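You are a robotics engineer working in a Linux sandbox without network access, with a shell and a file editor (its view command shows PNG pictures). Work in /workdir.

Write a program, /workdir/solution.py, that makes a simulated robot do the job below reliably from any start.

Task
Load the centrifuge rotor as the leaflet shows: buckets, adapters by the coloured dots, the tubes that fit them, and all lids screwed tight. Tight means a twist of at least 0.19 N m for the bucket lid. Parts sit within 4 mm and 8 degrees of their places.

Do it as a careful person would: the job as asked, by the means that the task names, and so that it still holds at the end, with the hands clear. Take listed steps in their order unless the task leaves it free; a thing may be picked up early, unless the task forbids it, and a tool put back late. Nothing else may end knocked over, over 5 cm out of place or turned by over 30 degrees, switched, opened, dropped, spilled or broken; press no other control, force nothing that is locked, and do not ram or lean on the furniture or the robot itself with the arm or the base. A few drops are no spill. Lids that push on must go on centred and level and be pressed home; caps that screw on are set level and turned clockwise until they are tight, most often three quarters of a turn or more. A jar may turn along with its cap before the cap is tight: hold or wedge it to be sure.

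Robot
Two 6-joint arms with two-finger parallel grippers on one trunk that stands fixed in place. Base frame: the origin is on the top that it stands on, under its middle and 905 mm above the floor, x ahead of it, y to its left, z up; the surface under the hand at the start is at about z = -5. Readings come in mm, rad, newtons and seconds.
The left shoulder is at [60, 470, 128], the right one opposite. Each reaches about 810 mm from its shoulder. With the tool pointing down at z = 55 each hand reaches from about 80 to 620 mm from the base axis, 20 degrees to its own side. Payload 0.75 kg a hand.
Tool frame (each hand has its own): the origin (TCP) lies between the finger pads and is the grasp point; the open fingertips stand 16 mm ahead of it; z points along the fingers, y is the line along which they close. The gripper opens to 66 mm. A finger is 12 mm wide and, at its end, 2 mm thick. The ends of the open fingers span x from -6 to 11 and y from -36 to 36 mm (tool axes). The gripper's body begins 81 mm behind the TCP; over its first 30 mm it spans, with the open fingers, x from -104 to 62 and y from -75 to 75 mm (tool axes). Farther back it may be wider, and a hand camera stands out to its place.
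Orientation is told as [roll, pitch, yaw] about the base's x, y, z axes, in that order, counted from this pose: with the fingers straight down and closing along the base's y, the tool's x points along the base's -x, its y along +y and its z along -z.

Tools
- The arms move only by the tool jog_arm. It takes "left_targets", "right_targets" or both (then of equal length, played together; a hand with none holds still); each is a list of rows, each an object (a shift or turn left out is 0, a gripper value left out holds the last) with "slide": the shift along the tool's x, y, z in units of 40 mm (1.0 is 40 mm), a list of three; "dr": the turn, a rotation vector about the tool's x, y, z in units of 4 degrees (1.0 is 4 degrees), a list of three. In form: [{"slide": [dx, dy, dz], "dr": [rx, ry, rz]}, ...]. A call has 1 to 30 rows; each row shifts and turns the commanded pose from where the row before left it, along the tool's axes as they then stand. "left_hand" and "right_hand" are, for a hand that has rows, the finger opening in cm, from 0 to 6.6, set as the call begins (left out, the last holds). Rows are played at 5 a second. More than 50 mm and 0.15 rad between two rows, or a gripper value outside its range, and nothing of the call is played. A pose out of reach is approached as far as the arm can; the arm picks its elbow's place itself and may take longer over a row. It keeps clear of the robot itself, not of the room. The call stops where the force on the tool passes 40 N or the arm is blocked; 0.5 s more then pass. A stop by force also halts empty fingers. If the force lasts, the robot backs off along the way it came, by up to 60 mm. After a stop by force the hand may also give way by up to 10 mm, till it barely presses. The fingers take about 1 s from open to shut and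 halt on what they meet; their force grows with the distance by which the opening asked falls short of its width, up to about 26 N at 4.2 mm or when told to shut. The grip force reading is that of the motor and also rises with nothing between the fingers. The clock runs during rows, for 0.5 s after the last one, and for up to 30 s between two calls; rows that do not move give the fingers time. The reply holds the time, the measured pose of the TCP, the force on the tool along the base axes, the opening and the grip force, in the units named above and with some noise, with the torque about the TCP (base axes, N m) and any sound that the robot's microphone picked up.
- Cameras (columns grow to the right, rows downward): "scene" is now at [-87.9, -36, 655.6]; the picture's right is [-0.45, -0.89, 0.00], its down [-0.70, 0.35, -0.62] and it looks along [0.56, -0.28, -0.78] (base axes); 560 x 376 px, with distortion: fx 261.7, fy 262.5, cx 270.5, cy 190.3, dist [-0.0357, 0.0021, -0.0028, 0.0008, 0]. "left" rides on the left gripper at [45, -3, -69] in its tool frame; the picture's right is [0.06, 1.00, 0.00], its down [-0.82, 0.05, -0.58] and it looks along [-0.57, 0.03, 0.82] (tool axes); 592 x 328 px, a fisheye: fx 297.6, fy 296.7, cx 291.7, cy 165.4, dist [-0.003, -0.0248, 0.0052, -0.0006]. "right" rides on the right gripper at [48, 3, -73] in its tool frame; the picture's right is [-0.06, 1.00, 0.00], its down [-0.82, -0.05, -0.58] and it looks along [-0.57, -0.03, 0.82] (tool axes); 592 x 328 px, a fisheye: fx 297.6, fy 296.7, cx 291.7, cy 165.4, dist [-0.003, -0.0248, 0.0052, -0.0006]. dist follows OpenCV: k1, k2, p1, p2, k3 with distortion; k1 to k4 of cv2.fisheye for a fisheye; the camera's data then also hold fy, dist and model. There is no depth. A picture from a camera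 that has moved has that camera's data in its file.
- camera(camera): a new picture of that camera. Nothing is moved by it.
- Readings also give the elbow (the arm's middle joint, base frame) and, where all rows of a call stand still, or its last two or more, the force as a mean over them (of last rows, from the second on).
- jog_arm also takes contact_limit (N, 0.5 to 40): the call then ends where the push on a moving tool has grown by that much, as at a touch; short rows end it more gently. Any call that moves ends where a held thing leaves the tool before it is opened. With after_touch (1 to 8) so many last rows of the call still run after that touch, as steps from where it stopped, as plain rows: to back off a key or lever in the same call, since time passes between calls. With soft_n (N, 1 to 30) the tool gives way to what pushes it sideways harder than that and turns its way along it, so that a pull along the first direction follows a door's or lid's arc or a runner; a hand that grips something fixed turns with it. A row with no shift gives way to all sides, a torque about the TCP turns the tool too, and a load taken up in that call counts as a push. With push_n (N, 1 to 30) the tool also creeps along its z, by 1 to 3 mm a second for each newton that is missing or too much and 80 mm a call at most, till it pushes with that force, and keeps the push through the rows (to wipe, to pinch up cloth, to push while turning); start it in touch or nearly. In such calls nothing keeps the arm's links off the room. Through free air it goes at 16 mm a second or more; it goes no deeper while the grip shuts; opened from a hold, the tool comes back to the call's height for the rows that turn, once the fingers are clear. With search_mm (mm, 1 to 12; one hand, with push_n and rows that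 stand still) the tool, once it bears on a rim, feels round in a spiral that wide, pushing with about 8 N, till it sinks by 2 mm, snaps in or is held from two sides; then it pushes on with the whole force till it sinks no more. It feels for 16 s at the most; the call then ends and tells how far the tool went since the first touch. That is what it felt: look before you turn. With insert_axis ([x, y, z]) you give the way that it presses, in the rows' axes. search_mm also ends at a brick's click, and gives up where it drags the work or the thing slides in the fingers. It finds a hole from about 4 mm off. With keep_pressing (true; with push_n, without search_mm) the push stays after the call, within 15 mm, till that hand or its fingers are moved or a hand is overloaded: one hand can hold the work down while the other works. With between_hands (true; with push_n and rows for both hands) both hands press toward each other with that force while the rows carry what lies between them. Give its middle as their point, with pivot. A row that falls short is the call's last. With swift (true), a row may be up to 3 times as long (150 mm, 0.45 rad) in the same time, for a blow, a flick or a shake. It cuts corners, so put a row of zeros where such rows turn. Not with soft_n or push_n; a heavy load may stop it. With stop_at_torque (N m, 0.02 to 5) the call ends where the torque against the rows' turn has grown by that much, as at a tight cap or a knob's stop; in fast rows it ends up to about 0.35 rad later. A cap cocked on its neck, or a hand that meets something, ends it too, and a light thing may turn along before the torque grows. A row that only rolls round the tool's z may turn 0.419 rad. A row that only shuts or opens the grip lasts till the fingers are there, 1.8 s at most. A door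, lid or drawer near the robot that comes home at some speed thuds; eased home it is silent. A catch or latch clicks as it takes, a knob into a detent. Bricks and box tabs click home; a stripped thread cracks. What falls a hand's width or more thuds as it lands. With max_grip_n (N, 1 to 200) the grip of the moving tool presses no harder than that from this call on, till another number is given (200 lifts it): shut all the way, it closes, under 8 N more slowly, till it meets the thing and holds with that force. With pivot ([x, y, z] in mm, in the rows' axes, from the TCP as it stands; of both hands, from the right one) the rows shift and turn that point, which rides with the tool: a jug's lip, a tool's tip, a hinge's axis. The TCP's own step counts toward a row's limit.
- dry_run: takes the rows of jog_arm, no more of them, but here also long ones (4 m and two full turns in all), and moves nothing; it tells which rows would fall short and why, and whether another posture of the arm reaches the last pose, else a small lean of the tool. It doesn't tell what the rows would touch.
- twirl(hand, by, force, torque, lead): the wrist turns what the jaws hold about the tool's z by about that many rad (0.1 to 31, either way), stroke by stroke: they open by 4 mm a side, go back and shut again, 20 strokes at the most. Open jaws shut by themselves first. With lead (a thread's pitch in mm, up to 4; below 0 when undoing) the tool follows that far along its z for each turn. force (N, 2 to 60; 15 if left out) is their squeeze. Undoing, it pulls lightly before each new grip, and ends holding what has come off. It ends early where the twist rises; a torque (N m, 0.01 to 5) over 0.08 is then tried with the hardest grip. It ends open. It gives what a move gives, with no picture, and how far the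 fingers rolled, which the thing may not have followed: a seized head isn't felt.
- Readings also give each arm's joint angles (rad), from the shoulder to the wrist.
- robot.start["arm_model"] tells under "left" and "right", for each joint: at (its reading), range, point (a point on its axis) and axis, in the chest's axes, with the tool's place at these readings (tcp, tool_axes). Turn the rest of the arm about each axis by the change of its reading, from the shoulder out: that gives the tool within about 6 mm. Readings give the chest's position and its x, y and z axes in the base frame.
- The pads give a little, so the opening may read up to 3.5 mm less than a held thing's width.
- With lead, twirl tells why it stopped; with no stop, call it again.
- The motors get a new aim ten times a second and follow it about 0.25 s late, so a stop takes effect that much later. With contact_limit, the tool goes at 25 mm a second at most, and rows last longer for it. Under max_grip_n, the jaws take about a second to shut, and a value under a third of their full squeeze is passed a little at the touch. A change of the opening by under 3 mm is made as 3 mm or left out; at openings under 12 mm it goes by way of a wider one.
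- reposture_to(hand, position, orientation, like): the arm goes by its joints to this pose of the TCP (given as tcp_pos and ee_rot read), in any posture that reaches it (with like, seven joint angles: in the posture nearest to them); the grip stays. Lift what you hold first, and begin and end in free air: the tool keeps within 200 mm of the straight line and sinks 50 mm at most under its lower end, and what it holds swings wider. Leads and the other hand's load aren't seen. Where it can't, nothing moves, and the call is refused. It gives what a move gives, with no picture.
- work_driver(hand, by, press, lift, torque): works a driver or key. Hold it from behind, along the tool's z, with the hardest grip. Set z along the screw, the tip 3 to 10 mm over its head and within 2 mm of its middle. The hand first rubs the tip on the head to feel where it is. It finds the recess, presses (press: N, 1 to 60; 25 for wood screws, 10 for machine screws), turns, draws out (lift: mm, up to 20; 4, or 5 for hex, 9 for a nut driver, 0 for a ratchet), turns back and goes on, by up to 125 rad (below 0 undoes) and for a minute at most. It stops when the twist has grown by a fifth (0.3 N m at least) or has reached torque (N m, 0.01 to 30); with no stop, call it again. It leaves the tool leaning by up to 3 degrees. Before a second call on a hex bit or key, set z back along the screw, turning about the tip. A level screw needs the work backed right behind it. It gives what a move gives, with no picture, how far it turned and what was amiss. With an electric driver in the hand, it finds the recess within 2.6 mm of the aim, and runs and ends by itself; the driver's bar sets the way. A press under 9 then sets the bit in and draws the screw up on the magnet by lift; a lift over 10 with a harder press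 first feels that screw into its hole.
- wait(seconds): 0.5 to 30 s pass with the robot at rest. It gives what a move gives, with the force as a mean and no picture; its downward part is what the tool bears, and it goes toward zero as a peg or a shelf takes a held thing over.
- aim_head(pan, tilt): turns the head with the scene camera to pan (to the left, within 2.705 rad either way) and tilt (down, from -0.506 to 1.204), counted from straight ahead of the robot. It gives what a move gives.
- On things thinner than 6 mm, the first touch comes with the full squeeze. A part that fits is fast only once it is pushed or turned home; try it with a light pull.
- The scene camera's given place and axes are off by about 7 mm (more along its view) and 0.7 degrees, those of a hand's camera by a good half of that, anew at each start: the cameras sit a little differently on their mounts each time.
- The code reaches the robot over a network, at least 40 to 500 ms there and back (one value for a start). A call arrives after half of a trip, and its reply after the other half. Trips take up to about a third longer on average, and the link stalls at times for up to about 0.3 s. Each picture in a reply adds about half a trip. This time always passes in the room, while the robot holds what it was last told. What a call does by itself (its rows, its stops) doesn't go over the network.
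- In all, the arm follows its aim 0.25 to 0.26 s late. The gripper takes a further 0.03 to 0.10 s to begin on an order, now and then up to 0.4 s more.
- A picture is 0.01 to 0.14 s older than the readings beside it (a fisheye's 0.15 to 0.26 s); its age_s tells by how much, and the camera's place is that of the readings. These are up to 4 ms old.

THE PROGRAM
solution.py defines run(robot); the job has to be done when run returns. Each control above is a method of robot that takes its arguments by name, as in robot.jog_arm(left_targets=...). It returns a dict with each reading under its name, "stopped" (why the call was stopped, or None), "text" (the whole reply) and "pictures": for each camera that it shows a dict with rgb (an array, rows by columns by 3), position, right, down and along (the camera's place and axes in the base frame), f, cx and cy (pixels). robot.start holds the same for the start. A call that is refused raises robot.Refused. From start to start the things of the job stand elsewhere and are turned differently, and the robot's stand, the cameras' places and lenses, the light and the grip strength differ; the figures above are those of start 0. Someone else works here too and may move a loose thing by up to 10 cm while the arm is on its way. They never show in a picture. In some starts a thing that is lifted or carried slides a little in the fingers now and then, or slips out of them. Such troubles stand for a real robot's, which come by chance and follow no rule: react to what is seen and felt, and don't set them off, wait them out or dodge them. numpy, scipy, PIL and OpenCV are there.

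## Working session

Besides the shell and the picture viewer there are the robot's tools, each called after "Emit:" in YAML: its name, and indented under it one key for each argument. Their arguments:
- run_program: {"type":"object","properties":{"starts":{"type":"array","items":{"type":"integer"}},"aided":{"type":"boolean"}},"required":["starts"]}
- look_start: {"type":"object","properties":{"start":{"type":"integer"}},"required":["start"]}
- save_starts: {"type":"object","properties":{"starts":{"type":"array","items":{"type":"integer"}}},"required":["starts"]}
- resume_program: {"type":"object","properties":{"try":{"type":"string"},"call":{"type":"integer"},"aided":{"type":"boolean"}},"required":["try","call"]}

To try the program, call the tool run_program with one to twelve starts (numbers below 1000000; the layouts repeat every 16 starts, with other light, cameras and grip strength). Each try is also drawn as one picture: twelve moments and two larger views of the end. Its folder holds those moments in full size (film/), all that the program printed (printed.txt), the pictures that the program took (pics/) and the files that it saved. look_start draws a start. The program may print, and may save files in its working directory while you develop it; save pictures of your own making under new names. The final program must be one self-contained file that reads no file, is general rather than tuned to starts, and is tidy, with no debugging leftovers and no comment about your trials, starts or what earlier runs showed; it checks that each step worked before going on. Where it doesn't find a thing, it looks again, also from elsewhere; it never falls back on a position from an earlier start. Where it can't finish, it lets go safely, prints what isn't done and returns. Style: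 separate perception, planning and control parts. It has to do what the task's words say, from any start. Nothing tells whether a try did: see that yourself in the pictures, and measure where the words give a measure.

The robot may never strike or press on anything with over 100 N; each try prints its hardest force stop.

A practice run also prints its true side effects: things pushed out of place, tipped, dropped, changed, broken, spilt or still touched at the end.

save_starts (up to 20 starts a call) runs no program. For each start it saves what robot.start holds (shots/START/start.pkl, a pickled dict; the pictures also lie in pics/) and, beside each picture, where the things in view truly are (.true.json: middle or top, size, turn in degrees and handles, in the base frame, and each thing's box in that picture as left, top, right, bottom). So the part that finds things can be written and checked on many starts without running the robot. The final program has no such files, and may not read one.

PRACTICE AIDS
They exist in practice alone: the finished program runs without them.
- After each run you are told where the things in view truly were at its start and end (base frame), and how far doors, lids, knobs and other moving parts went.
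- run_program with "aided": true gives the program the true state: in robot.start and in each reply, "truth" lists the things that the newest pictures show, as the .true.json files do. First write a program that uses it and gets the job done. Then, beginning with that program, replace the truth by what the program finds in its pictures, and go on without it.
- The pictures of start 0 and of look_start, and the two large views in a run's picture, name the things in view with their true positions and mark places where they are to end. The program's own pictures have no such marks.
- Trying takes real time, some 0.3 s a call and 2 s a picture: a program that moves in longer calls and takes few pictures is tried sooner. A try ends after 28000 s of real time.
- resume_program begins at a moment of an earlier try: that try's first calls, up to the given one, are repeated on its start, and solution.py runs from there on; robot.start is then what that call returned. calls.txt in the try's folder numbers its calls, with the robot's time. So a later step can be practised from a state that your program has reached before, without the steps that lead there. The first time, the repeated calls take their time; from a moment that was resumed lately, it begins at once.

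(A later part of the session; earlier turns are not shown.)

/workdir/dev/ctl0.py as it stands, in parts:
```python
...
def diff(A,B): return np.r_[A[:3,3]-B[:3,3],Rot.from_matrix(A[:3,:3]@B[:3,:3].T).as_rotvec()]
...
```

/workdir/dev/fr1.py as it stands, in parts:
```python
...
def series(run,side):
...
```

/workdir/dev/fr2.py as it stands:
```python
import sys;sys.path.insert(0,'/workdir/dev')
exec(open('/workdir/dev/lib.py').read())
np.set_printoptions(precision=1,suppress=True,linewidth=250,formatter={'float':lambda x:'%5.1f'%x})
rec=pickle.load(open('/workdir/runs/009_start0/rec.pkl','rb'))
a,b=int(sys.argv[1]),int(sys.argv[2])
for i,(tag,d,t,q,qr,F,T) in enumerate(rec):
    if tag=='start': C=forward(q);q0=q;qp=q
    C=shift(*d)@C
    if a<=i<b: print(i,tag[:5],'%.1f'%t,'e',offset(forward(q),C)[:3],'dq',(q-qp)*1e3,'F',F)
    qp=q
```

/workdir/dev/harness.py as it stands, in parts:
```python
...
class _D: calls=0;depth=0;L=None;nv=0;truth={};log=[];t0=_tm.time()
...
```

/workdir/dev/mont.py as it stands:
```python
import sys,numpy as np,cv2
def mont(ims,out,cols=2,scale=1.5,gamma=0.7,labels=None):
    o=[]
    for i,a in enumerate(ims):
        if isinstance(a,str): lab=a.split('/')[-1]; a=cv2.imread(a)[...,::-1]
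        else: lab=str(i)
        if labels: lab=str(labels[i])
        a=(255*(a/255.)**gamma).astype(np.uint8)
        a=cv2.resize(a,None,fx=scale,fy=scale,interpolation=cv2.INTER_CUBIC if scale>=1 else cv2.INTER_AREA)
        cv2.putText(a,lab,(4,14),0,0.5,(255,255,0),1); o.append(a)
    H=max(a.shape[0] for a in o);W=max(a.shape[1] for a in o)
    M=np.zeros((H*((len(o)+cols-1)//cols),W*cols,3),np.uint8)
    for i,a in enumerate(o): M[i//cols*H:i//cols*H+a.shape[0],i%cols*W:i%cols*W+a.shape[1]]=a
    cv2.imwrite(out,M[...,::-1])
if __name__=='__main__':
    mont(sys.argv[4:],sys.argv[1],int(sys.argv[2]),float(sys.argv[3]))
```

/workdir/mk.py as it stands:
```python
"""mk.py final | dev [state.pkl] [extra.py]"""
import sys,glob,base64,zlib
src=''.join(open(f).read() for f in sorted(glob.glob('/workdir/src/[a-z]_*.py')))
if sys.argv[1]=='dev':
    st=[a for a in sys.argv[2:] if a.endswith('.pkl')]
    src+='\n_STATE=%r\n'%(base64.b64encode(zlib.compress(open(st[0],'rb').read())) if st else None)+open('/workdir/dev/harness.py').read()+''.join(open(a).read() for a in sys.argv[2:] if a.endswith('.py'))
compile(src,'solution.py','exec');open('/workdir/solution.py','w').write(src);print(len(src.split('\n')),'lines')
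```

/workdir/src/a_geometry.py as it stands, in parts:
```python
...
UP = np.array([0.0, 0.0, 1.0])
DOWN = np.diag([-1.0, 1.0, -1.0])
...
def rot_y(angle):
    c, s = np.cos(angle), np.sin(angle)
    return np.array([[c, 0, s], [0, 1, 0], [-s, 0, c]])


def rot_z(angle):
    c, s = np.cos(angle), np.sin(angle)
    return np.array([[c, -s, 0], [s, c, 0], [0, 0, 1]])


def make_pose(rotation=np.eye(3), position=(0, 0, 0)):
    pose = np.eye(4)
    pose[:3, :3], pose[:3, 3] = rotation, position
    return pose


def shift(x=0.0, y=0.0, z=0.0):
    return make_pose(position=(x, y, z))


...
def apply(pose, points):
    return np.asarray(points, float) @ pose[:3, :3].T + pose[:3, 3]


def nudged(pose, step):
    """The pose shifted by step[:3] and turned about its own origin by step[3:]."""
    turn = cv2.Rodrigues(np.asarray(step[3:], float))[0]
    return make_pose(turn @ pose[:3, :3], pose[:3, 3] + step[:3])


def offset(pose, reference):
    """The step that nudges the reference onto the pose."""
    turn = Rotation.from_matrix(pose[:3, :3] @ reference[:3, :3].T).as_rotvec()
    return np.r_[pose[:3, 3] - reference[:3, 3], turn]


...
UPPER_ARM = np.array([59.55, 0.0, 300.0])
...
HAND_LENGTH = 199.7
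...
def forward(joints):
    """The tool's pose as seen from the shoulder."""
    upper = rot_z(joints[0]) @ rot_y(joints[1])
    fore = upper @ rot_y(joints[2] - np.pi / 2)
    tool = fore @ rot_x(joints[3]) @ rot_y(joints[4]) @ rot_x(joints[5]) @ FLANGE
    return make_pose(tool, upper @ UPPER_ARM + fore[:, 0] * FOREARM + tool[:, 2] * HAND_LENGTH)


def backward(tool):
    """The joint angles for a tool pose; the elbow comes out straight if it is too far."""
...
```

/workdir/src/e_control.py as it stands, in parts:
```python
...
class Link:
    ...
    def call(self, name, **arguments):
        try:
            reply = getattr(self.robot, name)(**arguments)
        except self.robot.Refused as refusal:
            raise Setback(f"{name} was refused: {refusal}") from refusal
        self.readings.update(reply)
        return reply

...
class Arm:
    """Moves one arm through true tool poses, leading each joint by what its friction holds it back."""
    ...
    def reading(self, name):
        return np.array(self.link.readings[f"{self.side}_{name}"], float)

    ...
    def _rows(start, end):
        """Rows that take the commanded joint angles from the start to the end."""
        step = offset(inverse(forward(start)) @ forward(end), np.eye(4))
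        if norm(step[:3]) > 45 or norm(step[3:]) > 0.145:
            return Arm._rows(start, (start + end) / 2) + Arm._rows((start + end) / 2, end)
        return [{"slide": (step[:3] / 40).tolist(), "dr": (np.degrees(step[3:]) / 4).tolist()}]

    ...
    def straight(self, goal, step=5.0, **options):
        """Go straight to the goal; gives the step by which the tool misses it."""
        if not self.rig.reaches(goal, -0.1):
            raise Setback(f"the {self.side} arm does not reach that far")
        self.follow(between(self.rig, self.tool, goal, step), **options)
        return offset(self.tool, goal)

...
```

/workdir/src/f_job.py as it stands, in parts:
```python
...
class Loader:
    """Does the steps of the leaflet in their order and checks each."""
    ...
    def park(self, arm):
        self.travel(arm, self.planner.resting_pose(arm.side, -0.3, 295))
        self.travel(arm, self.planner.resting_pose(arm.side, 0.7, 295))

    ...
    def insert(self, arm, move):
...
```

```bash
cd /workdir && cat > dev/fr3.py <<'EOF'
import sys;sys.path.insert(0,'/workdir/dev')
__name__='x';exec(open('/workdir/dev/fr1.py').read())
np.set_printoptions(precision=1,suppress=True,linewidth=250,formatter={'float':lambda x:'%6.2f'%x})
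def feats(q):
    up=rot_y(q[1]);el=up@UPPER_ARM;T=forward(np.r_[0,q[1:]]);wr=apply(T,-UP*HAND_LENGTH);cg=apply(T,-UP*100)
    return el[0],wr[0],cg[0]
for run,side in [('008_start0','right'),('008_start3','right'),('008_start5','right'),('008_start6','right'),('008_start5','left'),('008_start6','left')]:
    S=series(run,side)
    if len(S)<12: continue
    print(run,side,len(S))
    for j in range(6):
        A=[];b=[]
        for d in S:
            c=d['cs'][:,j];dc=np.diff(c);k=np.nonzero(np.abs(dc)>3e-4)[0]
            if not len(k): continue
            s=np.sign(dc[k[-1]]);run_=0
            for i in k[::-1]:
                if np.sign(dc[i])!=s: break
                run_+=abs(dc[i])
            if run_<(0.06 if j in(1,2) else 0.02) and not (abs(d['q1'][j]-d['q0'][j])>0.008 and len(set(np.sign(dc[k])))==1): continue
            e,w,g=feats(d['q1']);L=(0.4*e+0.6*g)/300 if j==1 else (g-e)/300
            A.append([1,s,L-1,s*(L-1)] if j in (1,) else [1,s]);b.append((c[-1]-d['q1'][j])*1e3)
        A=np.array(A);b=np.array(b)
        if len(b)<5: continue
        x=np.linalg.lstsq(A,b,rcond=None)[0];print('  j',j,'n',len(b),x,'res %.1f'%np.std(b-A@x))
EOF
python3 dev/fr3.py; python3 dev/fr2.py 175 240 | cut -c1-110 | grep -v wait
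```

```text
008_start0 right 59
  j 0 n 21 [  0.27   1.03] res 4.8
  j 1 n 36 [-11.46  18.48 -18.96   8.58] res 3.2
  j 2 n 55 [  4.04   6.04] res 7.7
  j 3 n 14 [  1.50   2.59] res 5.1
  j 4 n 53 [ -2.59   2.29] res 6.0
  j 5 n 30 [ -1.16   2.14] res 3.9
008_start3 right 51
  j 0 n 21 [ -1.97   1.62] res 4.1
  j 1 n 38 [-15.86  18.96 -24.39   8.07] res 3.2
  j 2 n 47 [ -1.04   6.71] res 4.3
  j 3 n 18 [  9.75   1.03] res 5.1
  j 4 n 44 [ -0.27   4.05] res 4.0
  j 5 n 27 [ -4.68   2.80] res 5.6
008_start5 right 16
  j 0 n 15 [ -2.44   0.64] res 4.3
  j 1 n 14 [-13.51  19.46 -28.24  18.08] res 3.9
  j 2 n 10 [  0.72   4.66] res 5.8
  j 3 n 12 [ 11.29   3.03] res 6.0
  j 4 n 13 [ -2.12   5.16] res 8.1
  j 5 n 11 [ -4.70   2.38] res 3.4
008_start6 left 20
  j 0 n 15 [ -0.42  -0.98] res 2.7
  j 1 n 11 [-16.15  20.37 -19.67  16.83] res 2.9
  j 2 n 15 [  3.53   7.67] res 8.1
  j 3 n 12 [ -8.59   2.98] res 3.6
  j 4 n 17 [ -4.02   3.28] res 7.4
  j 5 n 13 [  2.51   2.77] res 3.5
176 start 176.6 e [  0.0   0.0   0.0] dq [  0.0   0.0   0.0   0.0   0.0   0.0] F [-13.4 -17.4 -10.7]
180 d20 181.3 e [  1.1   1.6  -7.3] dq [  0.9  -8.0 107.1  -1.0 -84.3   0.5] F [  9.0  10.9   6.6]
184 d1 185.5 e [  1.3   1.5  -7.8] dq [ -0.4  -0.8   5.4  -0.0  -4.6  -0.4] F [  9.5  10.0   6.7]
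185 d1 186.4 e [  1.4   1.7  -8.0] dq [  0.1   0.0   4.0   0.0  -4.0   0.2] F [  9.8  11.1   5.0]
186 d1 187.2 e [  1.3   1.9  -7.8] dq [  0.4  -0.3   3.1   0.0  -2.9   0.4] F [  9.5  10.2   5.4]
187 d1 188.0 e [  1.4   1.9  -6.9] dq [ -0.0  -0.7   1.6  -0.3  -1.8  -0.1] F [  9.5  10.9   6.9]
188 d1 188.8 e [  1.3   1.7  -9.2] dq [ -0.1   0.3  10.6   0.1  -6.9  -0.1] F [ 11.0  12.4   7.4]
189 d1 189.7 e [  1.3   1.8  -8.9] dq [ -0.2  -1.4   4.7   0.7  -4.5   0.0] F [ 11.1  12.0   6.7]
190 d1 190.5 e [  1.4   1.9  -8.3] dq [ -0.0   0.4   0.7   0.0  -1.1  -0.0] F [ 10.2  11.2   6.3]
191 d1 191.4 e [  1.5   1.9  -8.9] dq [ -0.2  -0.9   6.8   0.0  -6.0  -0.1] F [ 10.4  12.5   6.7]
192 d1 192.2 e [  1.6   2.2  -8.6] dq [  0.4   3.1  -2.8  -0.4   1.9   0.3] F [ 11.3  11.0   5.6]
193 d1 193.1 e [  1.3   1.7 -10.8] dq [ -0.1  -1.9  14.1  -0.2  -9.0  -0.1] F [ 10.2  11.9   7.0]
194 d1 193.9 e [  1.4   1.9 -10.3] dq [  0.1   0.7   0.4   0.0  -1.2   0.1] F [ 12.2  13.1   6.1]
195 d1 194.7 e [  1.6   2.2 -10.5] dq [ -0.1  -1.1   5.9   0.5  -7.0   0.1] F [ 11.8  13.1   6.6]
196 d1 195.5 e [  1.6   2.3  -9.5] dq [  0.1   0.4  -0.6   0.0   0.3   0.1] F [  7.8   8.9   4.1]
197 d1 196.4 e [  1.6   2.0 -10.2] dq [ -0.4  -2.1   9.3   0.0  -7.1  -0.3] F [ 11.5  14.0   6.5]
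198 d1 197.2 e [  1.6   2.1 -11.4] dq [ -0.1   1.0   5.8   0.5  -4.8   0.0] F [ 12.4  12.8   6.8]
199 d1 198.0 e [  1.8   2.2 -11.0] dq [ -0.2   0.7   0.9  -0.0  -1.6  -0.2] F [ 11.0  12.2   6.6]
200 d1 198.8 e [  1.9   2.3 -10.3] dq [  0.6  -1.1   2.8  -1.5  -3.4   0.4] F [ 11.9  13.7   6.5]
201 d1 199.7 e [  1.4   1.7 -12.8] dq [ -0.3   0.3  11.4   0.6  -5.6  -0.2] F [ 13.4  14.6   5.1]
202 d1 200.5 e [  1.5   1.9 -11.8] dq [  0.1   1.0  -1.7   0.0   0.7   0.1] F [ 10.9  13.2   4.7]
203 d1 201.3 e [  1.8   2.2 -11.4] dq [ -0.6  -0.6   2.9   1.4  -4.8  -0.4] F [ 12.4  14.4   5.6]
207 d5 205.5 e [  1.2   1.7 -14.2] dq [  0.5  -1.6  28.9  -0.6 -22.0   1.6] F [ 13.2  14.9   4.9]
210 d5 208.6 e [  1.6   2.1 -14.2] dq [  0.0   0.3  16.5  -0.2 -17.8   0.2] F [ 14.6  15.6   5.5]
213 d5 211.7 e [  1.4   2.2 -13.9] dq [  0.3  -0.3  15.1   0.3 -13.9   0.5] F [ 13.1  15.9   5.0]
216 d5 214.7 e [  1.3   1.8 -15.1] dq [  0.7   1.3  16.7  -1.4 -15.5  -0.2] F [ 14.4  16.0   4.3]
219 d5 217.8 e [  0.7   1.3 -16.2] dq [ -0.1  -1.5  20.5   0.5 -17.1   0.1] F [ 14.6  17.3   3.1]
222 d5 220.9 e [  1.2   1.7 -15.7] dq [ -0.0   1.3  12.1  -0.5 -15.4   0.1] F [ 13.4  16.0   3.9]
225 d10sl 225.8 e [  0.5   1.2 -15.1] dq [  0.4  -2.1  33.8   0.0 -31.7   0.8] F [ 13.2  15.2   2.3]
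228 d10sl 230.6 e [  0.8   1.4 -13.2] dq [ -0.4  -1.4  29.2   0.5 -33.2  -2.0] F [ 11.4  12.9   3.7]
231 d10sl 235.5 e [  0.4   1.4 -13.2] dq [  0.6  -0.4  33.8   0.0 -37.4   5.0] F [ 11.2  13.7   1.7]
234 zero 239.4 e [  0.2   0.6 -14.2] dq [  0.0   0.0   0.0   0.0   0.0   0.0] F [ 11.7  14.8   1.9]
235 zero 241.0 e [  0.2   0.6 -14.2] dq [  0.0   0.0   0.0   0.0   0.0   0.0] F [ 12.6  14.7   2.9]
236 zero 242.6 e [  0.2   0.6 -14.2] dq [  0.0   0.0   0.0   0.0   0.0   0.0] F [ 12.3  14.7   2.6]
237 tan 243.5 e [  0.6   0.3 -14.2] dq [  0.0   0.0   0.0   0.0   0.0   0.0] F [ 10.9  14.1   2.1]
238 tan 244.3 e [  1.0  -0.2 -14.4] dq [ -0.2  -0.2   1.0   0.1  -0.8   2.8] F [ 12.5  14.4   1.6]
239 tan 245.1 e [  1.3  -0.5 -14.4] dq [  0.0   0.0   0.0   0.0   0.0   0.0] F [ 12.3  14.0   3.0]
```

```bash
cd /workdir && cat > dev/fr4.py <<'EOF'
import sys;sys.path.insert(0,'/workdir/dev')
__name__='x';exec(open('/workdir/dev/fr1.py').read())
from scipy.optimize import least_squares
np.set_printoptions(precision=1,suppress=True,linewidth=250,formatter={'float':lambda x:'%6.1f'%x})
def load(q):
    el=rot_y(q[1])@UPPER_ARM;T=forward(np.r_[0,q[1:]]);cg=apply(T,-UP*100)
    return (0.4*el[0]+0.6*cg[0])/300
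for run,side in [('008_start0','right'),('008_start3','right'),('008_start6','left')]:
    S=series(run,side);D=[]
    for d in S:
        s=np.zeros(6)
        for j in range(6):
            c=d['cs'][:,j];dc=np.diff(c);k=np.nonzero(np.abs(dc)>3e-4)[0]
            if not len(k): continue
            sg=np.sign(dc[k[-1]]);run_=0
            for i in k[::-1]:
                if np.sign(dc[i])!=sg: break
                run_+=abs(dc[i])
            if run_<(0.06 if j in(1,2) else 0.02) and not (abs(d['q1'][j]-d['q0'][j])>0.008 and len(set(np.sign(dc[k])))==1): continue
            s[j]=sg
        D.append((forward(d['cs'][-1]),d['q1'],s,load(d['q1']),d))
    def res(x,full=False):
        O=nudged(np.eye(4),x[:6]*[1,1,1,1e-3,1e-3,1e-3]);out=[]
        for C,q,s,L,_ in D:
            m=s*x[6:12];m[1]+=x[12]*L+x[13]*(L-1)*s[1];m[2]+=x[14]
            r=(backward(O@C)-q)*1e3-m;out.append(np.where(s!=0,r,np.nan if full else 0))
        return np.array(out) if full else np.r_[np.ravel(out),x*0.02]
    x=least_squares(res,np.zeros(15),loss='soft_l1',f_scale=2).x;R=res(x,True)
    print(run,'off',x[:6],'B',x[6:12],'sag,dB,elb',x[12:],'rms',np.sqrt(np.nanmean(R**2,0)))
    if run=='008_start0':
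        for r,(C,q,s,L,d) in zip(R,D): print(d['call'],s.astype(int),r,'L %.2f'%L,'q',q[1:3],'w',d['w'])
EOF
python3 dev/fr4.py
```

```text
008_start0 off [   1.7    1.9   -1.1   10.6  -13.6   -0.1] B [   2.1   18.6    7.5    3.9    3.9    2.8] sag,dB,elb [ -18.2    9.3   -7.4] rms [   2.0    2.7    4.5    2.6    4.2    3.2]
5 [-1 -1  1  0  1 -1] [   1.4   -1.9    0.9    nan   -0.3   -2.4] L 0.41 q [  -0.4    1.7] w 65.9
6 [-1  1 -1  0 -1  0] [   2.6   -1.5    0.6    nan    0.5    nan] L 0.42 q [  -0.4    1.7] w 65.9
9 [ 1  1 -1 -1 -1  0] [   2.2    3.1   -3.3    0.3    5.1    nan] L 0.41 q [  -0.4    1.7] w 65.9
10 [ 1  1  1  0 -1  0] [  -1.9    2.5   -4.1    nan    2.5    nan] L 0.64 q [  -0.1    1.9] w 65.9
12 [-1  0  1  1  0 -1] [  -0.1    nan    1.0    0.5    nan    0.4] L 0.53 q [  -0.2    2.2] w 65.9
14 [ 1  1 -1 -1 -1 -1] [  -1.3   -2.0    4.8    0.7    1.3    2.7] L 0.59 q [  -0.2    2.0] w 65.9
16 [-1  1 -1 -1  1 -1] [   0.6    1.5   -1.7    4.7    1.3    0.4] L 0.96 q [   0.2    1.5] w 65.9
18 [-1  0  1  1 -1  1] [  -1.0    nan   -1.1    3.1    2.8   -2.0] L 0.92 q [   0.2    1.6] w 65.9
20 [ 1  0 -1  1  1  1] [   0.5    nan    2.2   -0.4    1.3    2.0] L 0.93 q [   0.2    1.5] w 65.9
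22 [ 1  0  1 -1  1  1] [  -1.0    nan   -4.5    1.3    0.8    1.5] L 0.93 q [   0.2    1.6] w 65.9
24 [-1  0 -1  1 -1  1] [   0.6    nan   -1.1   -5.3    1.2    0.5] L 0.96 q [   0.2    1.5] w 65.9
26 [-1 -1  1  1 -1 -1] [  -1.7    3.0   -1.5    3.6    3.1   -5.0] L 0.57 q [  -0.2    2.0] w 65.9
28 [ 1  1  1 -1 -1  1] [  -3.5   -2.0    0.8   -0.4   -3.1   -5.6] L 0.45 q [  -0.3    2.3] w 65.9
30 [-1  1 -1  1  1 -1] [  -1.3    4.1   -5.9    1.8    1.6   -2.5] L 1.15 q [   0.4    1.3] w 65.9
32 [ 0  1  1  0 -1  0] [   nan    0.1    0.3    nan   -0.9    nan] L 1.16 q [   0.4    1.4] w 65.9
34 [ 0  1  1  0 -1  1] [   nan    0.8    0.0    nan   -0.4   -4.2] L 1.16 q [   0.4    1.5] w 65.9
35 [0 0 0 0 0 0] [   nan    nan    nan    nan    nan    nan] L 1.16 q [   0.4    1.5] w 51.5
36 [ 0 -1 -1  0  1  0] [   nan   -4.3   -2.3    nan    1.4    nan] L 1.16 q [   0.4    1.4] w 51.5
38 [-1 -1  1  0  0 -1] [  -2.0   -4.5    1.3    nan    nan   -1.5] L 0.51 q [  -0.3    2.1] w 51.5
39 [ 0  1  1  0 -1  1] [   nan   -0.4    0.2    nan    0.8    6.7] L 0.52 q [  -0.2    2.1] w 51.5
41 [ 1  1  1 -1 -1  1] [   3.7    0.9   -0.9   -0.4    0.3    0.7] L 0.53 q [  -0.2    2.1] w 51.5
42 [ 0  1  1  0 -1 -1] [   nan   -2.1    1.1    nan    0.2    5.4] L 0.54 q [  -0.2    2.1] w 51.5
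43 [ 0  1  1  0 -1  1] [   nan   -1.3    0.2    nan   -1.0   -2.3] L 0.54 q [  -0.2    2.1] w 51.5
44 [ 0  1  1  0 -1  0] [   nan   -5.4    4.0    nan   -3.8    nan] L 0.56 q [  -0.2    2.2] w 51.5
45 [ 0  1  1  0 -1  0] [   nan   -1.0   -0.2    nan   -0.7    nan] L 0.56 q [  -0.2    2.2] w 51.5
46 [ 0  1  1  0 -1  0] [   nan    4.2    6.7    nan  -13.2    nan] L 0.56 q [  -0.1    2.2] w 51.5
47 [0 0 0 0 0 0] [   nan    nan    nan    nan    nan    nan] L 0.57 q [  -0.1    2.2] w 65.9
48 [ 0 -1 -1  0  1  0] [   nan   -4.4    4.3    nan   -4.3    nan] L 0.54 q [  -0.2    2.1] w 65.9
50 [ 1  1 -1  0  1  1] [  -0.7    2.2   -2.6    nan    2.1   -3.2] L 1.43 q [   0.8    0.7] w 65.9
52 [ 0  0  1  0 -1 -1] [   nan    nan   -0.4    nan   -0.6   -2.3] L 1.43 q [   0.8    0.8] w 65.9
54 [ 0 -1  1  0 -1 -1] [   nan    2.6   -6.3    nan    2.0   -3.0] L 1.42 q [   0.8    0.9] w 65.9
55 [ 0  0 -1  1  1  0] [   nan    nan    7.9   -2.4   -5.9    nan] L 1.42 q [   0.8    0.7] w 65.9
56 [ 0  0  1  0 -1  1] [   nan    nan    0.8    nan   -0.9   -2.7] L 1.42 q [   0.7    0.8] w 65.9
58 [ 0  0  1  0 -1  0] [   nan    nan   -6.7    nan    5.3    nan] L 1.42 q [   0.7    0.9] w 65.9
59 [ 0  0 -1  0  1 -1] [   nan    nan    6.2    nan   -5.3    2.5] L 1.42 q [   0.8    0.7] w 65.9
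60 [ 0  0  1  0 -1  0] [   nan    nan    9.3    nan   -7.1    nan] L 1.42 q [   0.8    0.8] w 65.9
62 [ 0  0  1  0 -1  0] [   nan    nan    6.1    nan   -6.8    nan] L 1.42 q [   0.8    0.9] w 65.9
63 [0 0 0 0 0 0] [   nan    nan    nan    nan    nan    nan] L 1.42 q [   0.8    0.9] w 51.5
64 [ 0  0 -1  0  1  0] [   nan    nan   -9.3    nan    4.7    nan] L 1.42 q [   0.8    0.8] w 51.5
66 [-1 -1  1  0 -1 -1] [   1.0   -1.1   -7.5    nan    5.3    3.2] L 0.96 q [   0.2    1.6] w 51.5
67 [ 1  1  1 -1 -1  1] [   4.8   -2.3    0.2   -3.0    0.3    5.0] L 0.96 q [   0.2    1.6] w 51.5
69 [ 1  1  1  0 -1  1] [  -0.3    1.8   -3.8    nan    3.9    3.8] L 0.97 q [   0.2    1.6] w 51.5
70 [ 0  1  1  0 -1  0] [   nan   -2.3    1.3    nan    1.0    nan] L 0.98 q [   0.2    1.6] w 51.5
71 [ 0  1  1  0 -1  0] [   nan   -3.9    3.6    nan   -4.2    nan] L 0.98 q [   0.2    1.6] w 51.5
72 [ 0  1  1  0 -1  0] [   nan    0.5   -0.7    nan   -0.2    nan] L 0.98 q [   0.2    1.7] w 51.5
73 [ 0  1  1  0 -1  0] [   nan   -0.6    0.1    nan   -0.6    nan] L 0.99 q [   0.2    1.7] w 51.5
74 [ 0  1  1  0 -1  0] [   nan    1.3    4.0    nan   -6.4    nan] L 0.99 q [   0.3    1.7] w 51.5
75 [0 0 0 0 0 0] [   nan    nan    nan    nan    nan    nan] L 0.99 q [   0.3    1.7] w 65.9
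76 [ 0 -1 -1  0  1  0] [   nan    1.9   -3.2    nan    1.0    nan] L 0.98 q [   0.2    1.6] w 65.9
78 [ 1  1 -1  0  1 -1] [   0.6   -4.0    9.3    nan   -7.5    0.1] L 1.34 q [   0.6    0.9] w 65.9
80 [ 0  0  1  0 -1 -1] [   nan    nan   -8.5    nan    7.4    0.3] L 1.34 q [   0.6    1.1] w 65.9
82 [ 0  1  1  0 -1  1] [   nan    0.3   -6.9    nan    2.7   -0.1] L 1.34 q [   0.6    1.1] w 65.9
83 [ 0  0 -1  0  1  0] [   nan    nan    9.3    nan  -11.2    nan] L 1.34 q [   0.6    1.0] w 65.9
84 [ 0 -1  1  0 -1  0] [   nan   -1.5    2.1    nan   -5.5    nan] L 1.34 q [   0.6    1.1] w 65.9
86 [ 0  0  1  0 -1  0] [   nan    nan   -3.7    nan    0.1    nan] L 1.34 q [   0.6    1.1] w 65.9
87 [ 0  0 -1  0  1 -1] [   nan    nan    1.1    nan   -2.3    6.0] L 1.34 q [   0.6    1.0] w 65.9
88 [ 0  0  1  0 -1  1] [   nan    nan   -0.6    nan   -0.8    1.5] L 1.34 q [   0.6    1.1] w 65.9
90 [ 0  0  1  0 -1  0] [   nan    nan    3.9    nan   -5.7    nan] L 1.34 q [   0.6    1.1] w 65.9
91 [ 0 -1 -1  0  1  0] [   nan    5.8   -6.4    nan    3.3    nan] L 1.34 q [   0.6    1.0] w 65.9
008_start3 off [   2.7    0.6   -0.5    0.7  -18.6   -1.0] B [   3.0   19.5    7.2    2.0    4.5    3.6] sag,dB,elb [ -21.8    9.1   -9.8] rms [   2.8    3.4    3.4    2.6    2.6    3.8]
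008_start6 off [   2.1    0.2    0.1   -0.4  -12.1    0.2] B [  -0.1   21.0    8.2    3.0    4.2    3.7] sag,dB,elb [ -20.9   19.5   -4.7] rms [   2.0    2.3    7.5    2.2    6.3    3.9]
```

```bash
cd /workdir && cat > dev/fr5.py <<'EOF'
import sys;sys.path.insert(0,'/workdir/dev')
exec(open('/workdir/dev/lib.py').read())
np.set_printoptions(precision=1,suppress=True,linewidth=250,formatter={'float':lambda x:'%5.1f'%x})
rec=pickle.load(open('/workdir/runs/009_start0/rec.pkl','rb'))
for i,(tag,d,t,q,qr,F,T) in enumerate(rec):
    qr=qr[[0,1,3,4,5,6]]
    if tag=='start': C=forward(q);qp=qr;qq=q
    C=shift(*d)@C
    if 61<=i<102 or 184<=i<204: print(i,tag[:3],'dq raw',np.round((qr-qp)*1e3).astype(int),'ik-raw',(q-qr)*1e3,'cmd-raw',(backward(C)-qr)*1e3)
    qp=qr
EOF
python3 dev/fr5.py
```

```text
61 tan dq raw [0 0 0 0 2 0] ik-raw [  0.7  -0.1  -0.3  -1.3  -1.2   2.5] cmd-raw [  0.8  30.6  12.9  -4.6 -11.7  13.4]
62 tan dq raw [ 0  0  0  0 -2  0] ik-raw [  0.7  -0.1  -0.3  -1.3   0.8   2.5] cmd-raw [  2.2  30.6  12.9  -4.6  -9.7  14.8]
63 tan dq raw [0 0 0 0 0 0] ik-raw [  0.7  -0.1  -0.3  -1.3   0.8   2.5] cmd-raw [  3.7  30.6  12.9  -4.6  -9.7  16.2]
64 tan dq raw [4 0 0 0 2 4] ik-raw [ -0.5  -0.2   0.5  -1.4  -1.9   1.4] cmd-raw [  1.1  30.6  12.9  -4.6 -11.7  13.7]
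65 tan dq raw [0 0 0 0 0 0] ik-raw [ -0.5  -0.2   0.5  -1.4  -1.9   1.4] cmd-raw [  2.5  30.7  12.9  -4.6 -11.7  15.1]
66 tan dq raw [0 0 0 0 0 0] ik-raw [ -0.5  -0.2   0.8  -1.4  -2.2   1.4] cmd-raw [  3.9  30.7  12.9  -4.6 -11.7  16.5]
67 tan dq raw [3 0 0 0 0 3] ik-raw [  0.5  -0.1  -0.6  -1.5  -0.8   2.3] cmd-raw [  2.4  30.7  12.8  -4.5 -11.7  15.0]
68 tan dq raw [0 0 0 0 0 0] ik-raw [  0.5  -0.1  -0.3  -1.5  -1.2   2.3] cmd-raw [  3.8  30.7  12.8  -4.5 -11.6  16.4]
69 tan dq raw [2 0 0 0 0 2] ik-raw [ -0.3  -0.3  -0.4  -1.5  -0.9   1.6] cmd-raw [  3.2  30.7  12.8  -4.5 -11.6  15.8]
70 tan dq raw [2 0 0 0 0 2] ik-raw [ -0.2  -0.3   0.6  -1.6  -1.9   1.6] cmd-raw [  2.7  30.8  12.7  -4.5 -11.6  15.2]
71 tan dq raw [0 0 0 0 0 2] ik-raw [  1.2  -0.2   0.5  -1.6  -1.9   1.1] cmd-raw [  4.1  30.8  12.7  -4.5 -11.6  14.7]
72 tan dq raw [2 0 0 0 0 0] ik-raw [  0.8  -1.0   0.1  -1.7  -0.6   2.7] cmd-raw [  3.5  30.8  12.7  -4.5 -11.6  16.1]
73 tan dq raw [1 0 0 0 0 1] ik-raw [  0.9  -0.9  -0.0  -1.7  -0.6   2.8] cmd-raw [  3.9  30.9  12.6  -4.5 -11.6  16.5]
74 tan dq raw [2 0 0 0 0 2] ik-raw [  0.3  -0.7   0.4  -1.8  -1.3   2.2] cmd-raw [  3.4  30.9  12.6  -4.5 -11.6  15.9]
75 tan dq raw [ 0  0  0  0 -2  2] ik-raw [  1.1  -0.7   0.5  -1.8   0.7   1.1] cmd-raw [  4.8  31.0  12.5  -4.5  -9.6  15.4]
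76 tan dq raw [2 0 0 0 2 1] ik-raw [  1.2  -0.8   1.2  -1.8  -2.0   2.1] cmd-raw [  4.2  31.0  12.5  -4.5 -11.6  15.8]
77 tan dq raw [3 0 0 0 0 2] ik-raw [ -0.7  -0.4   1.1   0.2  -2.4   0.8] cmd-raw [  2.7  31.0  12.4  -4.5 -11.5  15.2]
78 tan dq raw [ 0  0  0  0 -2  2] ik-raw [  0.2  -0.4   1.1   0.1  -0.5  -0.3] cmd-raw [  4.1  31.1  12.4  -4.5  -9.5  14.6]
79 tan dq raw [2 0 0 0 0 0] ik-raw [ -1.0  -0.5   1.2   0.1  -0.5   0.5] cmd-raw [  3.5  31.1  12.3  -4.5  -9.5  16.1]
80 tan dq raw [2 0 0 0 2 3] ik-raw [ -0.1  -0.4   0.4  -0.0  -1.8   2.4] cmd-raw [  2.9  31.2  12.2  -4.4 -11.5  14.5]
81 wai dq raw [0 0 0 0 0 0] ik-raw [ -0.1  -0.4   0.4  -0.0  -1.8   2.4] cmd-raw [  2.9  31.2  12.2  -4.4 -11.5  14.5]
82 tan dq raw [0 0 0 0 0 0] ik-raw [ -0.1  -0.4   0.4  -0.0  -1.8   2.4] cmd-raw [  1.5  31.1  12.3  -4.5 -11.5  13.1]
83 tan dq raw [0 0 0 0 0 0] ik-raw [ -0.1  -0.4   0.4  -0.0  -1.8   2.4] cmd-raw [  0.1  31.1  12.4  -4.5 -11.5  11.6]
84 tan dq raw [0 0 0 0 0 0] ik-raw [ -0.1  -0.4   0.4  -0.0  -1.8   2.4] cmd-raw [ -1.3  31.0  12.4  -4.5 -11.5  10.2]
85 tan dq raw [0 0 0 0 0 0] ik-raw [ -0.1  -0.4   0.4  -0.0  -1.8   2.4] cmd-raw [ -2.8  31.0  12.5  -4.5 -11.6   8.8]
86 tan dq raw [ 0  0  0  0 -2 -1] ik-raw [ -0.1  -0.4   0.4   0.0   0.2   1.4] cmd-raw [ -4.2  31.0  12.5  -4.5  -9.6   8.4]
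87 tan dq raw [-4  0  0  0  2 -2] ik-raw [  0.1  -1.0   1.1   0.1  -1.9  -0.4] cmd-raw [ -1.6  30.9  12.6  -4.5 -11.6   8.9]
88 tan dq raw [0 0 0 0 0 0] ik-raw [  0.1  -1.0   1.1   0.1  -1.9  -0.4] cmd-raw [ -3.1  30.9  12.6  -4.5 -11.6   7.5]
89 tan dq raw [-1  0  0  0  0 -4] ik-raw [ -0.7   0.1   0.1  -1.8  -1.8   2.2] cmd-raw [ -3.5  30.8  12.7  -4.5 -11.6  10.1]
90 tan dq raw [-2  0  0  0  0  0] ik-raw [  1.1   0.3  -0.1  -1.8  -1.8   2.0] cmd-raw [ -2.9  30.8  12.7  -4.5 -11.6   8.7]
91 tan dq raw [-2  0  0  0  0 -3] ik-raw [  0.8  -0.1   0.4  -1.8  -1.9   2.7] cmd-raw [ -2.3  30.8  12.7  -4.5 -11.6  10.2]
92 tan dq raw [0 0 0 0 0 0] ik-raw [  0.5  -0.3   0.7  -1.8  -1.9   2.5] cmd-raw [ -3.8  30.7  12.8  -4.5 -11.6   8.8]
93 tan dq raw [-3  0  0  0  0 -3] ik-raw [  0.9  -0.4   0.4  -1.7  -1.6   2.7] cmd-raw [ -2.2  30.7  12.8  -4.5 -11.6  10.4]
94 tan dq raw [ 0  0  0  0 -2  0] ik-raw [  0.7  -0.1   0.1  -1.7   0.5   2.6] cmd-raw [ -3.6  30.7  12.8  -4.5  -9.7   9.0]
95 tan dq raw [0 0 0 0 0 0] ik-raw [  0.7  -0.1   0.1  -1.7   0.5   2.6] cmd-raw [ -5.1  30.7  12.9  -4.6  -9.7   7.5]
96 tan dq raw [-4  0  0  0  0 -4] ik-raw [  1.5  -0.5   0.6  -1.6   0.4   3.4] cmd-raw [ -2.5  30.7  12.9  -4.6  -9.7  10.1]
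97 tan dq raw [0 0 0 0 0 0] ik-raw [  1.5  -0.5   0.6  -1.6   0.4   3.4] cmd-raw [ -3.9  30.6  12.9  -4.6  -9.7   8.7]
98 tan dq raw [-3  0  0  0  0 -3] ik-raw [  0.5   0.2  -0.7  -1.5   0.9   2.3] cmd-raw [ -2.3  30.6  12.9  -4.6  -9.7  10.2]
99 tan dq raw [0 0 0 0 0 0] ik-raw [  0.5   0.2  -0.7  -1.5   0.9   2.3] cmd-raw [ -3.8  30.6  12.9  -4.6  -9.7   8.8]
100 tan dq raw [0 0 0 0 0 0] ik-raw [  0.5   0.2  -0.7  -1.5   0.9   2.3] cmd-raw [ -5.2  30.6  12.9  -4.6  -9.7   7.4]
101 tan dq raw [-4  0  0  0  0 -4] ik-raw [ -0.3   0.1  -0.2  -1.3   0.5   1.5] cmd-raw [ -2.6  30.6  13.0  -4.6  -9.7  10.0]
184 d1 dq raw [ 0  0  6  0 -3  0] ik-raw [  1.1  -1.3   1.2  -0.7  -2.8  -0.0] cmd-raw [  0.8 -21.2   7.9  -0.0  -6.3   0.9]
185 d1 dq raw [ 0  0  5  0 -5  0] ik-raw [  1.2  -1.3   0.2  -0.7  -1.8   0.1] cmd-raw [  0.8 -22.2   7.8  -0.0  -5.3   1.0]
186 d1 dq raw [ 0  0  3  0 -4  0] ik-raw [  1.6  -1.5   0.3  -0.7  -0.7   0.6] cmd-raw [  0.8 -23.1   9.8  -0.0  -5.3   1.0]
187 d1 dq raw [ 0  0  0  0 -2  0] ik-raw [  1.6  -2.3   1.8  -0.9  -0.4   0.5] cmd-raw [  0.8 -24.0  14.7   0.0  -7.3   1.1]
188 d1 dq raw [ 0 -2 13  0 -7  0] ik-raw [  1.4   0.1  -0.5  -0.8  -0.3   0.4] cmd-raw [  0.8 -22.8   6.5   0.0  -4.3   1.1]
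189 d1 dq raw [ 0  0  1  0 -3  0] ik-raw [  1.3  -1.3   3.1  -0.1  -1.8   0.5] cmd-raw [  0.8 -23.7  10.3   0.0  -5.2   1.1]
190 d1 dq raw [ 0  0  2  0 -2  0] ik-raw [  1.3  -0.9   1.8  -0.1  -0.9   0.4] cmd-raw [  0.8 -24.5  13.0   0.0  -7.1   1.2]
191 d1 dq raw [ 0  0  5  0 -3  0] ik-raw [  1.1  -1.8   3.7  -0.1  -3.9   0.4] cmd-raw [  0.8 -25.3  12.7   0.0  -8.1   1.2]
192 d1 dq raw [ 0  0  4  0 -4  0] ik-raw [  1.5   1.3  -3.2  -0.6   2.1   0.7] cmd-raw [  0.8 -26.1  13.4   0.0  -7.9   1.3]
193 d1 dq raw [ 0  0 10  0 -5  0] ik-raw [  1.4  -0.6   0.9  -0.7  -1.9   0.6] cmd-raw [  0.8 -26.8   8.0   0.0  -6.8   1.3]
194 d1 dq raw [ 0  0  2  0 -4  0] ik-raw [  1.5   0.1  -0.6  -0.7   0.9   0.7] cmd-raw [  0.8 -27.6  10.6   0.1  -6.7   1.3]
195 d1 dq raw [ 0  0  5  0 -5  0] ik-raw [  1.4  -1.0   0.3  -0.3  -1.1   0.8] cmd-raw [  0.8 -28.3  10.1   0.1  -5.5   1.4]
196 d1 dq raw [0 0 0 0 0 0] ik-raw [  1.5  -0.6  -0.4  -0.3  -0.8   0.9] cmd-raw [  0.8 -29.0  14.6   0.1  -9.3   1.4]
197 d1 dq raw [ 0  0  6  0 -5  0] ik-raw [  1.2  -2.8   2.9  -0.3  -3.0   0.6] cmd-raw [  0.8 -29.6  13.1   0.1  -8.1   1.4]
198 d1 dq raw [ 0  0  6  0 -5  2] ik-raw [  1.1  -1.8   2.7   0.3  -2.8  -1.4] cmd-raw [  0.8 -30.3  11.5   0.1  -6.9  -0.5]
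199 d1 dq raw [ 0  0  4  0 -4  0] ik-raw [  0.9  -1.1  -0.4   0.3  -0.4  -1.5] cmd-raw [  0.8 -30.9  11.9   0.1  -6.7  -0.5]
200 d1 dq raw [ 0  0  0  0 -2  0] ik-raw [  1.5  -2.2   2.4  -1.2  -1.7  -1.1] cmd-raw [  0.8 -31.5  16.3   0.1  -8.4  -0.4]
201 d1 dq raw [ 0 -2 12  0 -7  0] ik-raw [  1.2   0.1   1.8  -0.6  -0.3  -1.3] cmd-raw [  0.8 -30.1   8.6   0.1  -5.2  -0.4]
202 d1 dq raw [0 0 0 0 0 0] ik-raw [  1.3   1.1   0.0  -0.6   0.3  -1.2] cmd-raw [  0.8 -30.7  12.9   0.1  -8.9  -0.4]
203 d1 dq raw [ 2  0  4  0 -3  0] ik-raw [ -1.3   0.5  -1.0   0.8  -1.5  -1.6] cmd-raw [ -1.2 -31.2  13.1   0.1  -9.6  -0.3]
```

```bash
cd /workdir && cat > dev/x_fric2.py <<'EOF'

def run(robot):
    L=Loader(robot);_D.L=L;arm=L.arms['right'];rec=[];rng=np.random.default_rng(1)
    L.park(L.arms['left'])
    for pos in ((310,-270,300),(380,-80,290)):
      for mode in ('plain','hold','kick','tiny','tinykick','big'):
        arm.straight(make_pose(rot_z(0.6)@DOWN,pos),20)
        s=np.array([1,1,1,1,-1,1.]);c=arm.joints+arm.lag
        def go(cs,hold=0):
            nonlocal c
            rows=[]
            for x in cs: rows+=Arm._rows(c,x);c=x
            L.link.call('jog_arm',right_targets=rows+[{}]*hold)
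        go([c+s*[.015,.06,.03,.015,.02,.015]],2)
        for i in range(14 if mode!='big' else 7):
            d=s*rng.uniform(.002,.008,6)*(0.25 if 'tiny' in mode else 2 if mode=='big' else 1);k=np.array([0,-.014,0,0,0,0])
            go([c+d,c+d+k,c+d] if 'kick' in mode else [c+d],2 if mode=='hold' else 0)
            rec.append((pos,mode,c.copy(),arm.joints,arm.reading('joint angles')[[0,1,3,4,5,6]]))
        arm.lag=s*Arm.FRICTION_LAG
    _pk.dump(rec,open('rec.pkl','wb'))
EOF
python3 mk.py dev dev/x_fric2.py
```

```text
1553 lines
```

Emit:
run_program:
  starts: [0]
  aided: true

```text
start 0: the program crashed; ended at 108 s after 93 calls; force stops 0; side effects: none; picture: runs/010_start0/film.png
truly, at the start (base frame, mm): rotor bucket middle [300.0, -81.0, 38.0], turned 5.0 degrees; tube adapter middle [268.0, -420.0, 44.0], turned -85.0 degrees; wide culture tube middle [249.0, -592.0, 60.0], turned -85.0 degrees; rotor bucket middle [292.0, 19.0, 38.0], turned 5.0 degrees; tube adapter middle [358.0, -412.0, 44.0], turned -85.0 degrees; slim culture tube middle [311.0, -587.0, 60.0], turned -85.0 degrees; rotor bucket middle [390.0, -73.0, 38.0], turned 5.0 degrees; tube adapter middle [364.0, -492.0, 44.0], turned -85.0 degrees; wide culture tube middle [434.0, -577.0, 60.0], turned -85.0 degrees; rotor bucket middle [382.0, 26.0, 38.0], turned 5.0 degrees; tube adapter middle [274.0, -499.0, 44.0], turned -85.0 degrees; slim culture tube middle [372.0, -582.0, 60.0], turned -85.0 degrees; bucket lid middle [211.0, -88.0, 30.0], turned -85.0 degrees; bucket lid middle [203.0, 7.0, 30.0], turned -85.0 degrees; bucket lid middle [240.0, 105.0, 30.0], turned -85.0 degrees; bucket lid middle [330.0, 112.0, 30.0], turned -85.0 degrees
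truly, at the end (base frame, mm): rotor bucket middle [300.0, -81.0, 38.0], turned 5.0 degrees; tube adapter middle [268.0, -420.0, 44.0], turned -85.0 degrees; wide culture tube middle [249.0, -592.0, 60.0], turned -85.0 degrees; rotor bucket middle [292.0, 19.0, 38.0], turned 5.0 degrees; tube adapter middle [358.0, -412.0, 44.0], turned -85.0 degrees; slim culture tube middle [311.0, -587.0, 60.0], turned -85.0 degrees; rotor bucket middle [390.0, -73.0, 38.0], turned 5.0 degrees; tube adapter middle [364.0, -492.0, 44.0], turned -85.0 degrees; wide culture tube middle [434.0, -577.0, 60.0], turned -85.0 degrees; rotor bucket middle [382.0, 26.0, 38.0], turned 5.0 degrees; tube adapter middle [274.0, -499.0, 44.0], turned -85.0 degrees; slim culture tube middle [372.0, -582.0, 60.0], turned -85.0 degrees; bucket lid middle [211.0, -88.0, 30.0], turned -85.0 degrees; bucket lid middle [203.0, 7.0, 30.0], turned -85.0 degrees; bucket lid middle [240.0, 105.0, 30.0], turned -85.0 degrees; bucket lid middle [330.0, 112.0, 30.0], turned -85.0 degrees
   3  go l 19 [286.8 401.1 294.6] err [-2.5  2.  -0.4] [-1.  -0.  -0.1] q6 1 F [ 8.1 -4.5  4.6] Tz 0.07 w 65.9
   4  go l 13 [243.8 628.3 292.4] err [ 0.2  3.7 -2.6] [-1.   0.1  0.2] q6 1 F [-4.5 -5.8 -6.2] Tz 0.03 w 65.9
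   5  go r 6 [ 310.6 -270.3  299.7] err [ 0.6 -0.3 -0.3] [ 0.1 -0.1 -0.3] q6 4 F [ 2.1  1.1 -6.3] Tz -0.02 w 65.9
  21  go r 4 [ 309.9 -271.8  302.5] err [-0.1 -1.8  2.5] [0.2 0.2 0.4] q6 4 F [ 1.7  1.9 -7.2] Tz -0.01 w 65.9
  37  go r 4 [ 309.3 -271.7  303.1] err [-0.7 -1.7  3.1] [ 0.  -0.2 -0.2] q6 4 F [ 0.9  2.1 -5.7] Tz -0.02 w 65.9
  53  go r 4 [ 310.4 -272.7  303.2] err [ 0.4 -2.7  3.2] [-0.1 -0.2  0.2] q6 4 F [ 1.   1.5 -6.1] Tz -0.01 w 65.9
  69  go r 2 [ 310.3 -271.2  301.5] err [ 0.3 -1.2  1.5] [ 0.4 -0.   0.1] q6 4 F [ 1.   1.4 -6. ] Tz 0.01 w 65.9
  85  go r 2 [ 310.8 -272.1  302.3] err [ 0.8 -2.1  2.3] [ 0.1 -0.1 -0.2] q6 4 F [ 1.3  3.1 -5.7] Tz -0.01 w 65.9
Traceback (most recent call last):
  File "solution.py", line 1539, in run
    arm.straight(make_pose(rot_z(0.6)@DOWN,pos),20)
    ~~~~~~~~~~~~^^^^^^^^^^^^^^^^^^^^^^^^^^^^^^^^^^^
  File "solution.py", line 1143, in straight
    raise Setback(f"the {self.side} arm does not reach that far")
sol.Setback: the right arm does not reach that far
```

```bash
cd /workdir && cat > dev/fr6.py <<'EOF'
import sys;sys.path.insert(0,'/workdir/dev')
exec(open('/workdir/dev/lib.py').read())
np.set_printoptions(precision=1,suppress=True,linewidth=250,formatter={'float':lambda x:'%5.1f'%x})
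rec=pickle.load(open(sorted(glob.glob('/workdir/runs/*/rec.pkl'))[-1],'rb'))
from itertools import groupby
for k,g in groupby(rec,lambda r:r[:2]):
    g=list(g);lag=np.array([r[2]-r[4] for r in g])*1e3;E=np.array([offset(forward(r[3]),forward(r[2]))[:3] for r in g])
    def dt(a): t=np.c_[np.ones(len(a)),np.arange(len(a))];return a-t@np.linalg.lstsq(t,a,rcond=None)[0]
    print(k,'joint sd',dt(lag).std(0),'xyz sd',np.round(dt(E).std(0),2).tolist());print('     waist',dt(lag)[:,0]);print('     elbow',dt(lag)[:,2])
EOF
python3 dev/fr6.py
```

```text
Traceback (most recent call last):
  File "/workdir/dev/fr6.py", line 7, in <module>
    g=list(g);lag=np.array([r[2]-r[4] for r in g])*1e3;E=np.array([offset(forward(r[3]),forward(r[2]))[:3] for r in g])
                                                                                        ~~~~~~~^^^^^^
  File "/workdir/src/a_geometry.py", line 121, in forward
    upper = rot_z(joints[0]) @ rot_y(joints[1])
                  ~~~~~~^^^
TypeError: 'float' object is not subscriptable
```

```bash
cd /workdir && sed -i 's/(380,-80,290)/(400,-130,240)/; s/range(14 if mode!=.big. else 7)/range(12 if mode!="big" else 7)/' dev/x_fric2.py && python3 mk.py dev dev/x_fric2.py
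```

```text
1553 lines
```

Emit:
run_program:
  starts: [0]
  aided: true

```text
start 0: the program ran to its end; ended at 187 s after 162 calls; force stops 0; side effects: none; picture: runs/011_start0/film.png
truly, at the start (base frame, mm): rotor bucket middle [300.0, -81.0, 38.0], turned 5.0 degrees; tube adapter middle [268.0, -420.0, 44.0], turned -85.0 degrees; wide culture tube middle [249.0, -592.0, 60.0], turned -85.0 degrees; rotor bucket middle [292.0, 19.0, 38.0], turned 5.0 degrees; tube adapter middle [358.0, -412.0, 44.0], turned -85.0 degrees; slim culture tube middle [311.0, -587.0, 60.0], turned -85.0 degrees; rotor bucket middle [390.0, -73.0, 38.0], turned 5.0 degrees; tube adapter middle [364.0, -492.0, 44.0], turned -85.0 degrees; wide culture tube middle [434.0, -577.0, 60.0], turned -85.0 degrees; rotor bucket middle [382.0, 26.0, 38.0], turned 5.0 degrees; tube adapter middle [274.0, -499.0, 44.0], turned -85.0 degrees; slim culture tube middle [372.0, -582.0, 60.0], turned -85.0 degrees; bucket lid middle [211.0, -88.0, 30.0], turned -85.0 degrees; bucket lid middle [203.0, 7.0, 30.0], turned -85.0 degrees; bucket lid middle [240.0, 105.0, 30.0], turned -85.0 degrees; bucket lid middle [330.0, 112.0, 30.0], turned -85.0 degrees
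truly, at the end (base frame, mm): rotor bucket middle [300.0, -81.0, 38.0], turned 5.0 degrees; tube adapter middle [268.0, -420.0, 44.0], turned -85.0 degrees; wide culture tube middle [249.0, -592.0, 60.0], turned -85.0 degrees; rotor bucket middle [292.0, 19.0, 38.0], turned 5.0 degrees; tube adapter middle [358.0, -412.0, 44.0], turned -85.0 degrees; slim culture tube middle [311.0, -587.0, 60.0], turned -85.0 degrees; rotor bucket middle [390.0, -73.0, 38.0], turned 5.0 degrees; tube adapter middle [364.0, -492.0, 44.0], turned -85.0 degrees; rotor bucket middle [382.0, 26.0, 38.0], turned 5.0 degrees; tube adapter middle [274.0, -499.0, 44.0], turned -85.0 degrees; bucket lid middle [211.0, -88.0, 30.0], turned -85.0 degrees; bucket lid middle [203.0, 7.0, 30.0], turned -85.0 degrees; bucket lid middle [240.0, 105.0, 30.0], turned -85.0 degrees; bucket lid middle [330.0, 112.0, 30.0], turned -85.0 degrees; centrifuge rotor middle [314.0, -250.0, 35.0], turned -85.0 degrees; rotor tray middle [314.0, -250.0, 1.0], turned -85.0 degrees
   3  go l 19 [286.8 401.1 294.6] err [-2.5  2.  -0.4] [-1.  -0.  -0.1] q6 1 F [ 8.1 -4.5  4.6] Tz 0.07 w 65.9
   4  go l 13 [243.6 628.6 292.5] err [ 0.   4.  -2.5] [-0.9  0.2  0.3] q6 1 F [-4.6 -5.4 -6.1] Tz 0.03 w 65.9
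   5  go r 6 [ 310.3 -269.7  299.8] err [ 0.3  0.3 -0.2] [ 0.1  0.4 -0.2] q6 4 F [ 1.8  1.8 -6.2] Tz -0.01 w 65.9
  19  go r 4 [ 310.9 -270.3  301. ] err [ 0.9 -0.3  1. ] [ 0.3  0.4 -0. ] q6 4 F [ 0.6  1.7 -6.7] Tz -0.01 w 65.9
  33  go r 4 [ 311.1 -271.3  302.1] err [ 1.1 -1.3  2.1] [-0.1  0.1  0.2] q6 4 F [ 2.   1.1 -6.9] Tz 0.01 w 65.9
  47  go r 4 [ 310.3 -271.4  302.2] err [ 0.3 -1.4  2.2] [-0.2  0.   0.1] q6 4 F [ 0.1  1.3 -6.4] Tz 0.04 w 65.9
  61  go r 2 [ 310.9 -273.   302.5] err [ 0.9 -3.   2.5] [ 0.1 -0.1  0.1] q6 4 F [ 2.8  0.7 -6.2] Tz 0.04 w 65.9
  75  go r 2 [ 310.7 -271.   302.3] err [ 0.7 -1.   2.3] [-0.1 -0.1  0.1] q6 4 F [ 1.2  1.8 -6.2] Tz 0.00 w 65.9
  84  go r 8 [ 400.6 -128.7  239.3] err [ 0.6  1.3 -0.7] [-0.1  0.1 -0.1] q6 11 F [-14.6 -15.1  -9.9] Tz 0.06 w 65.9
  98  go r 5 [ 400.5 -129.7  237.4] err [ 0.5  0.3 -2.6] [-0.1  0.6 -0.1] q6 11 F [-0.4  1.6 -6.2] Tz 0.03 w 65.9
 112  go r 5 [ 401.9 -131.6  239. ] err [ 1.9 -1.6 -1. ] [-0.3  0.3  0.3] q6 10 F [11.4 12.2  3.8] Tz 0.02 w 65.9
 126  go r 5 [ 402.1 -130.6  239.1] err [ 2.1 -0.6 -0.9] [-0.1  0.4  0.4] q6 10 F [ 0.2  1.2 -6.2] Tz -0.02 w 65.9
 140  go r 2 [ 402.3 -131.8  239.2] err [ 2.3 -1.8 -0.8] [-0.2  0.1  0. ] q6 10 F [ 0.5 -0.5 -7.4] Tz -0.01 w 65.9
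 154  go r 2 [ 401.3 -130.6  237.9] err [ 1.3 -0.6 -2.1] [-0.4  0.4  0.1] q6 10 F [ 0.6  2.  -6.2] Tz -0.02 w 65.9
```

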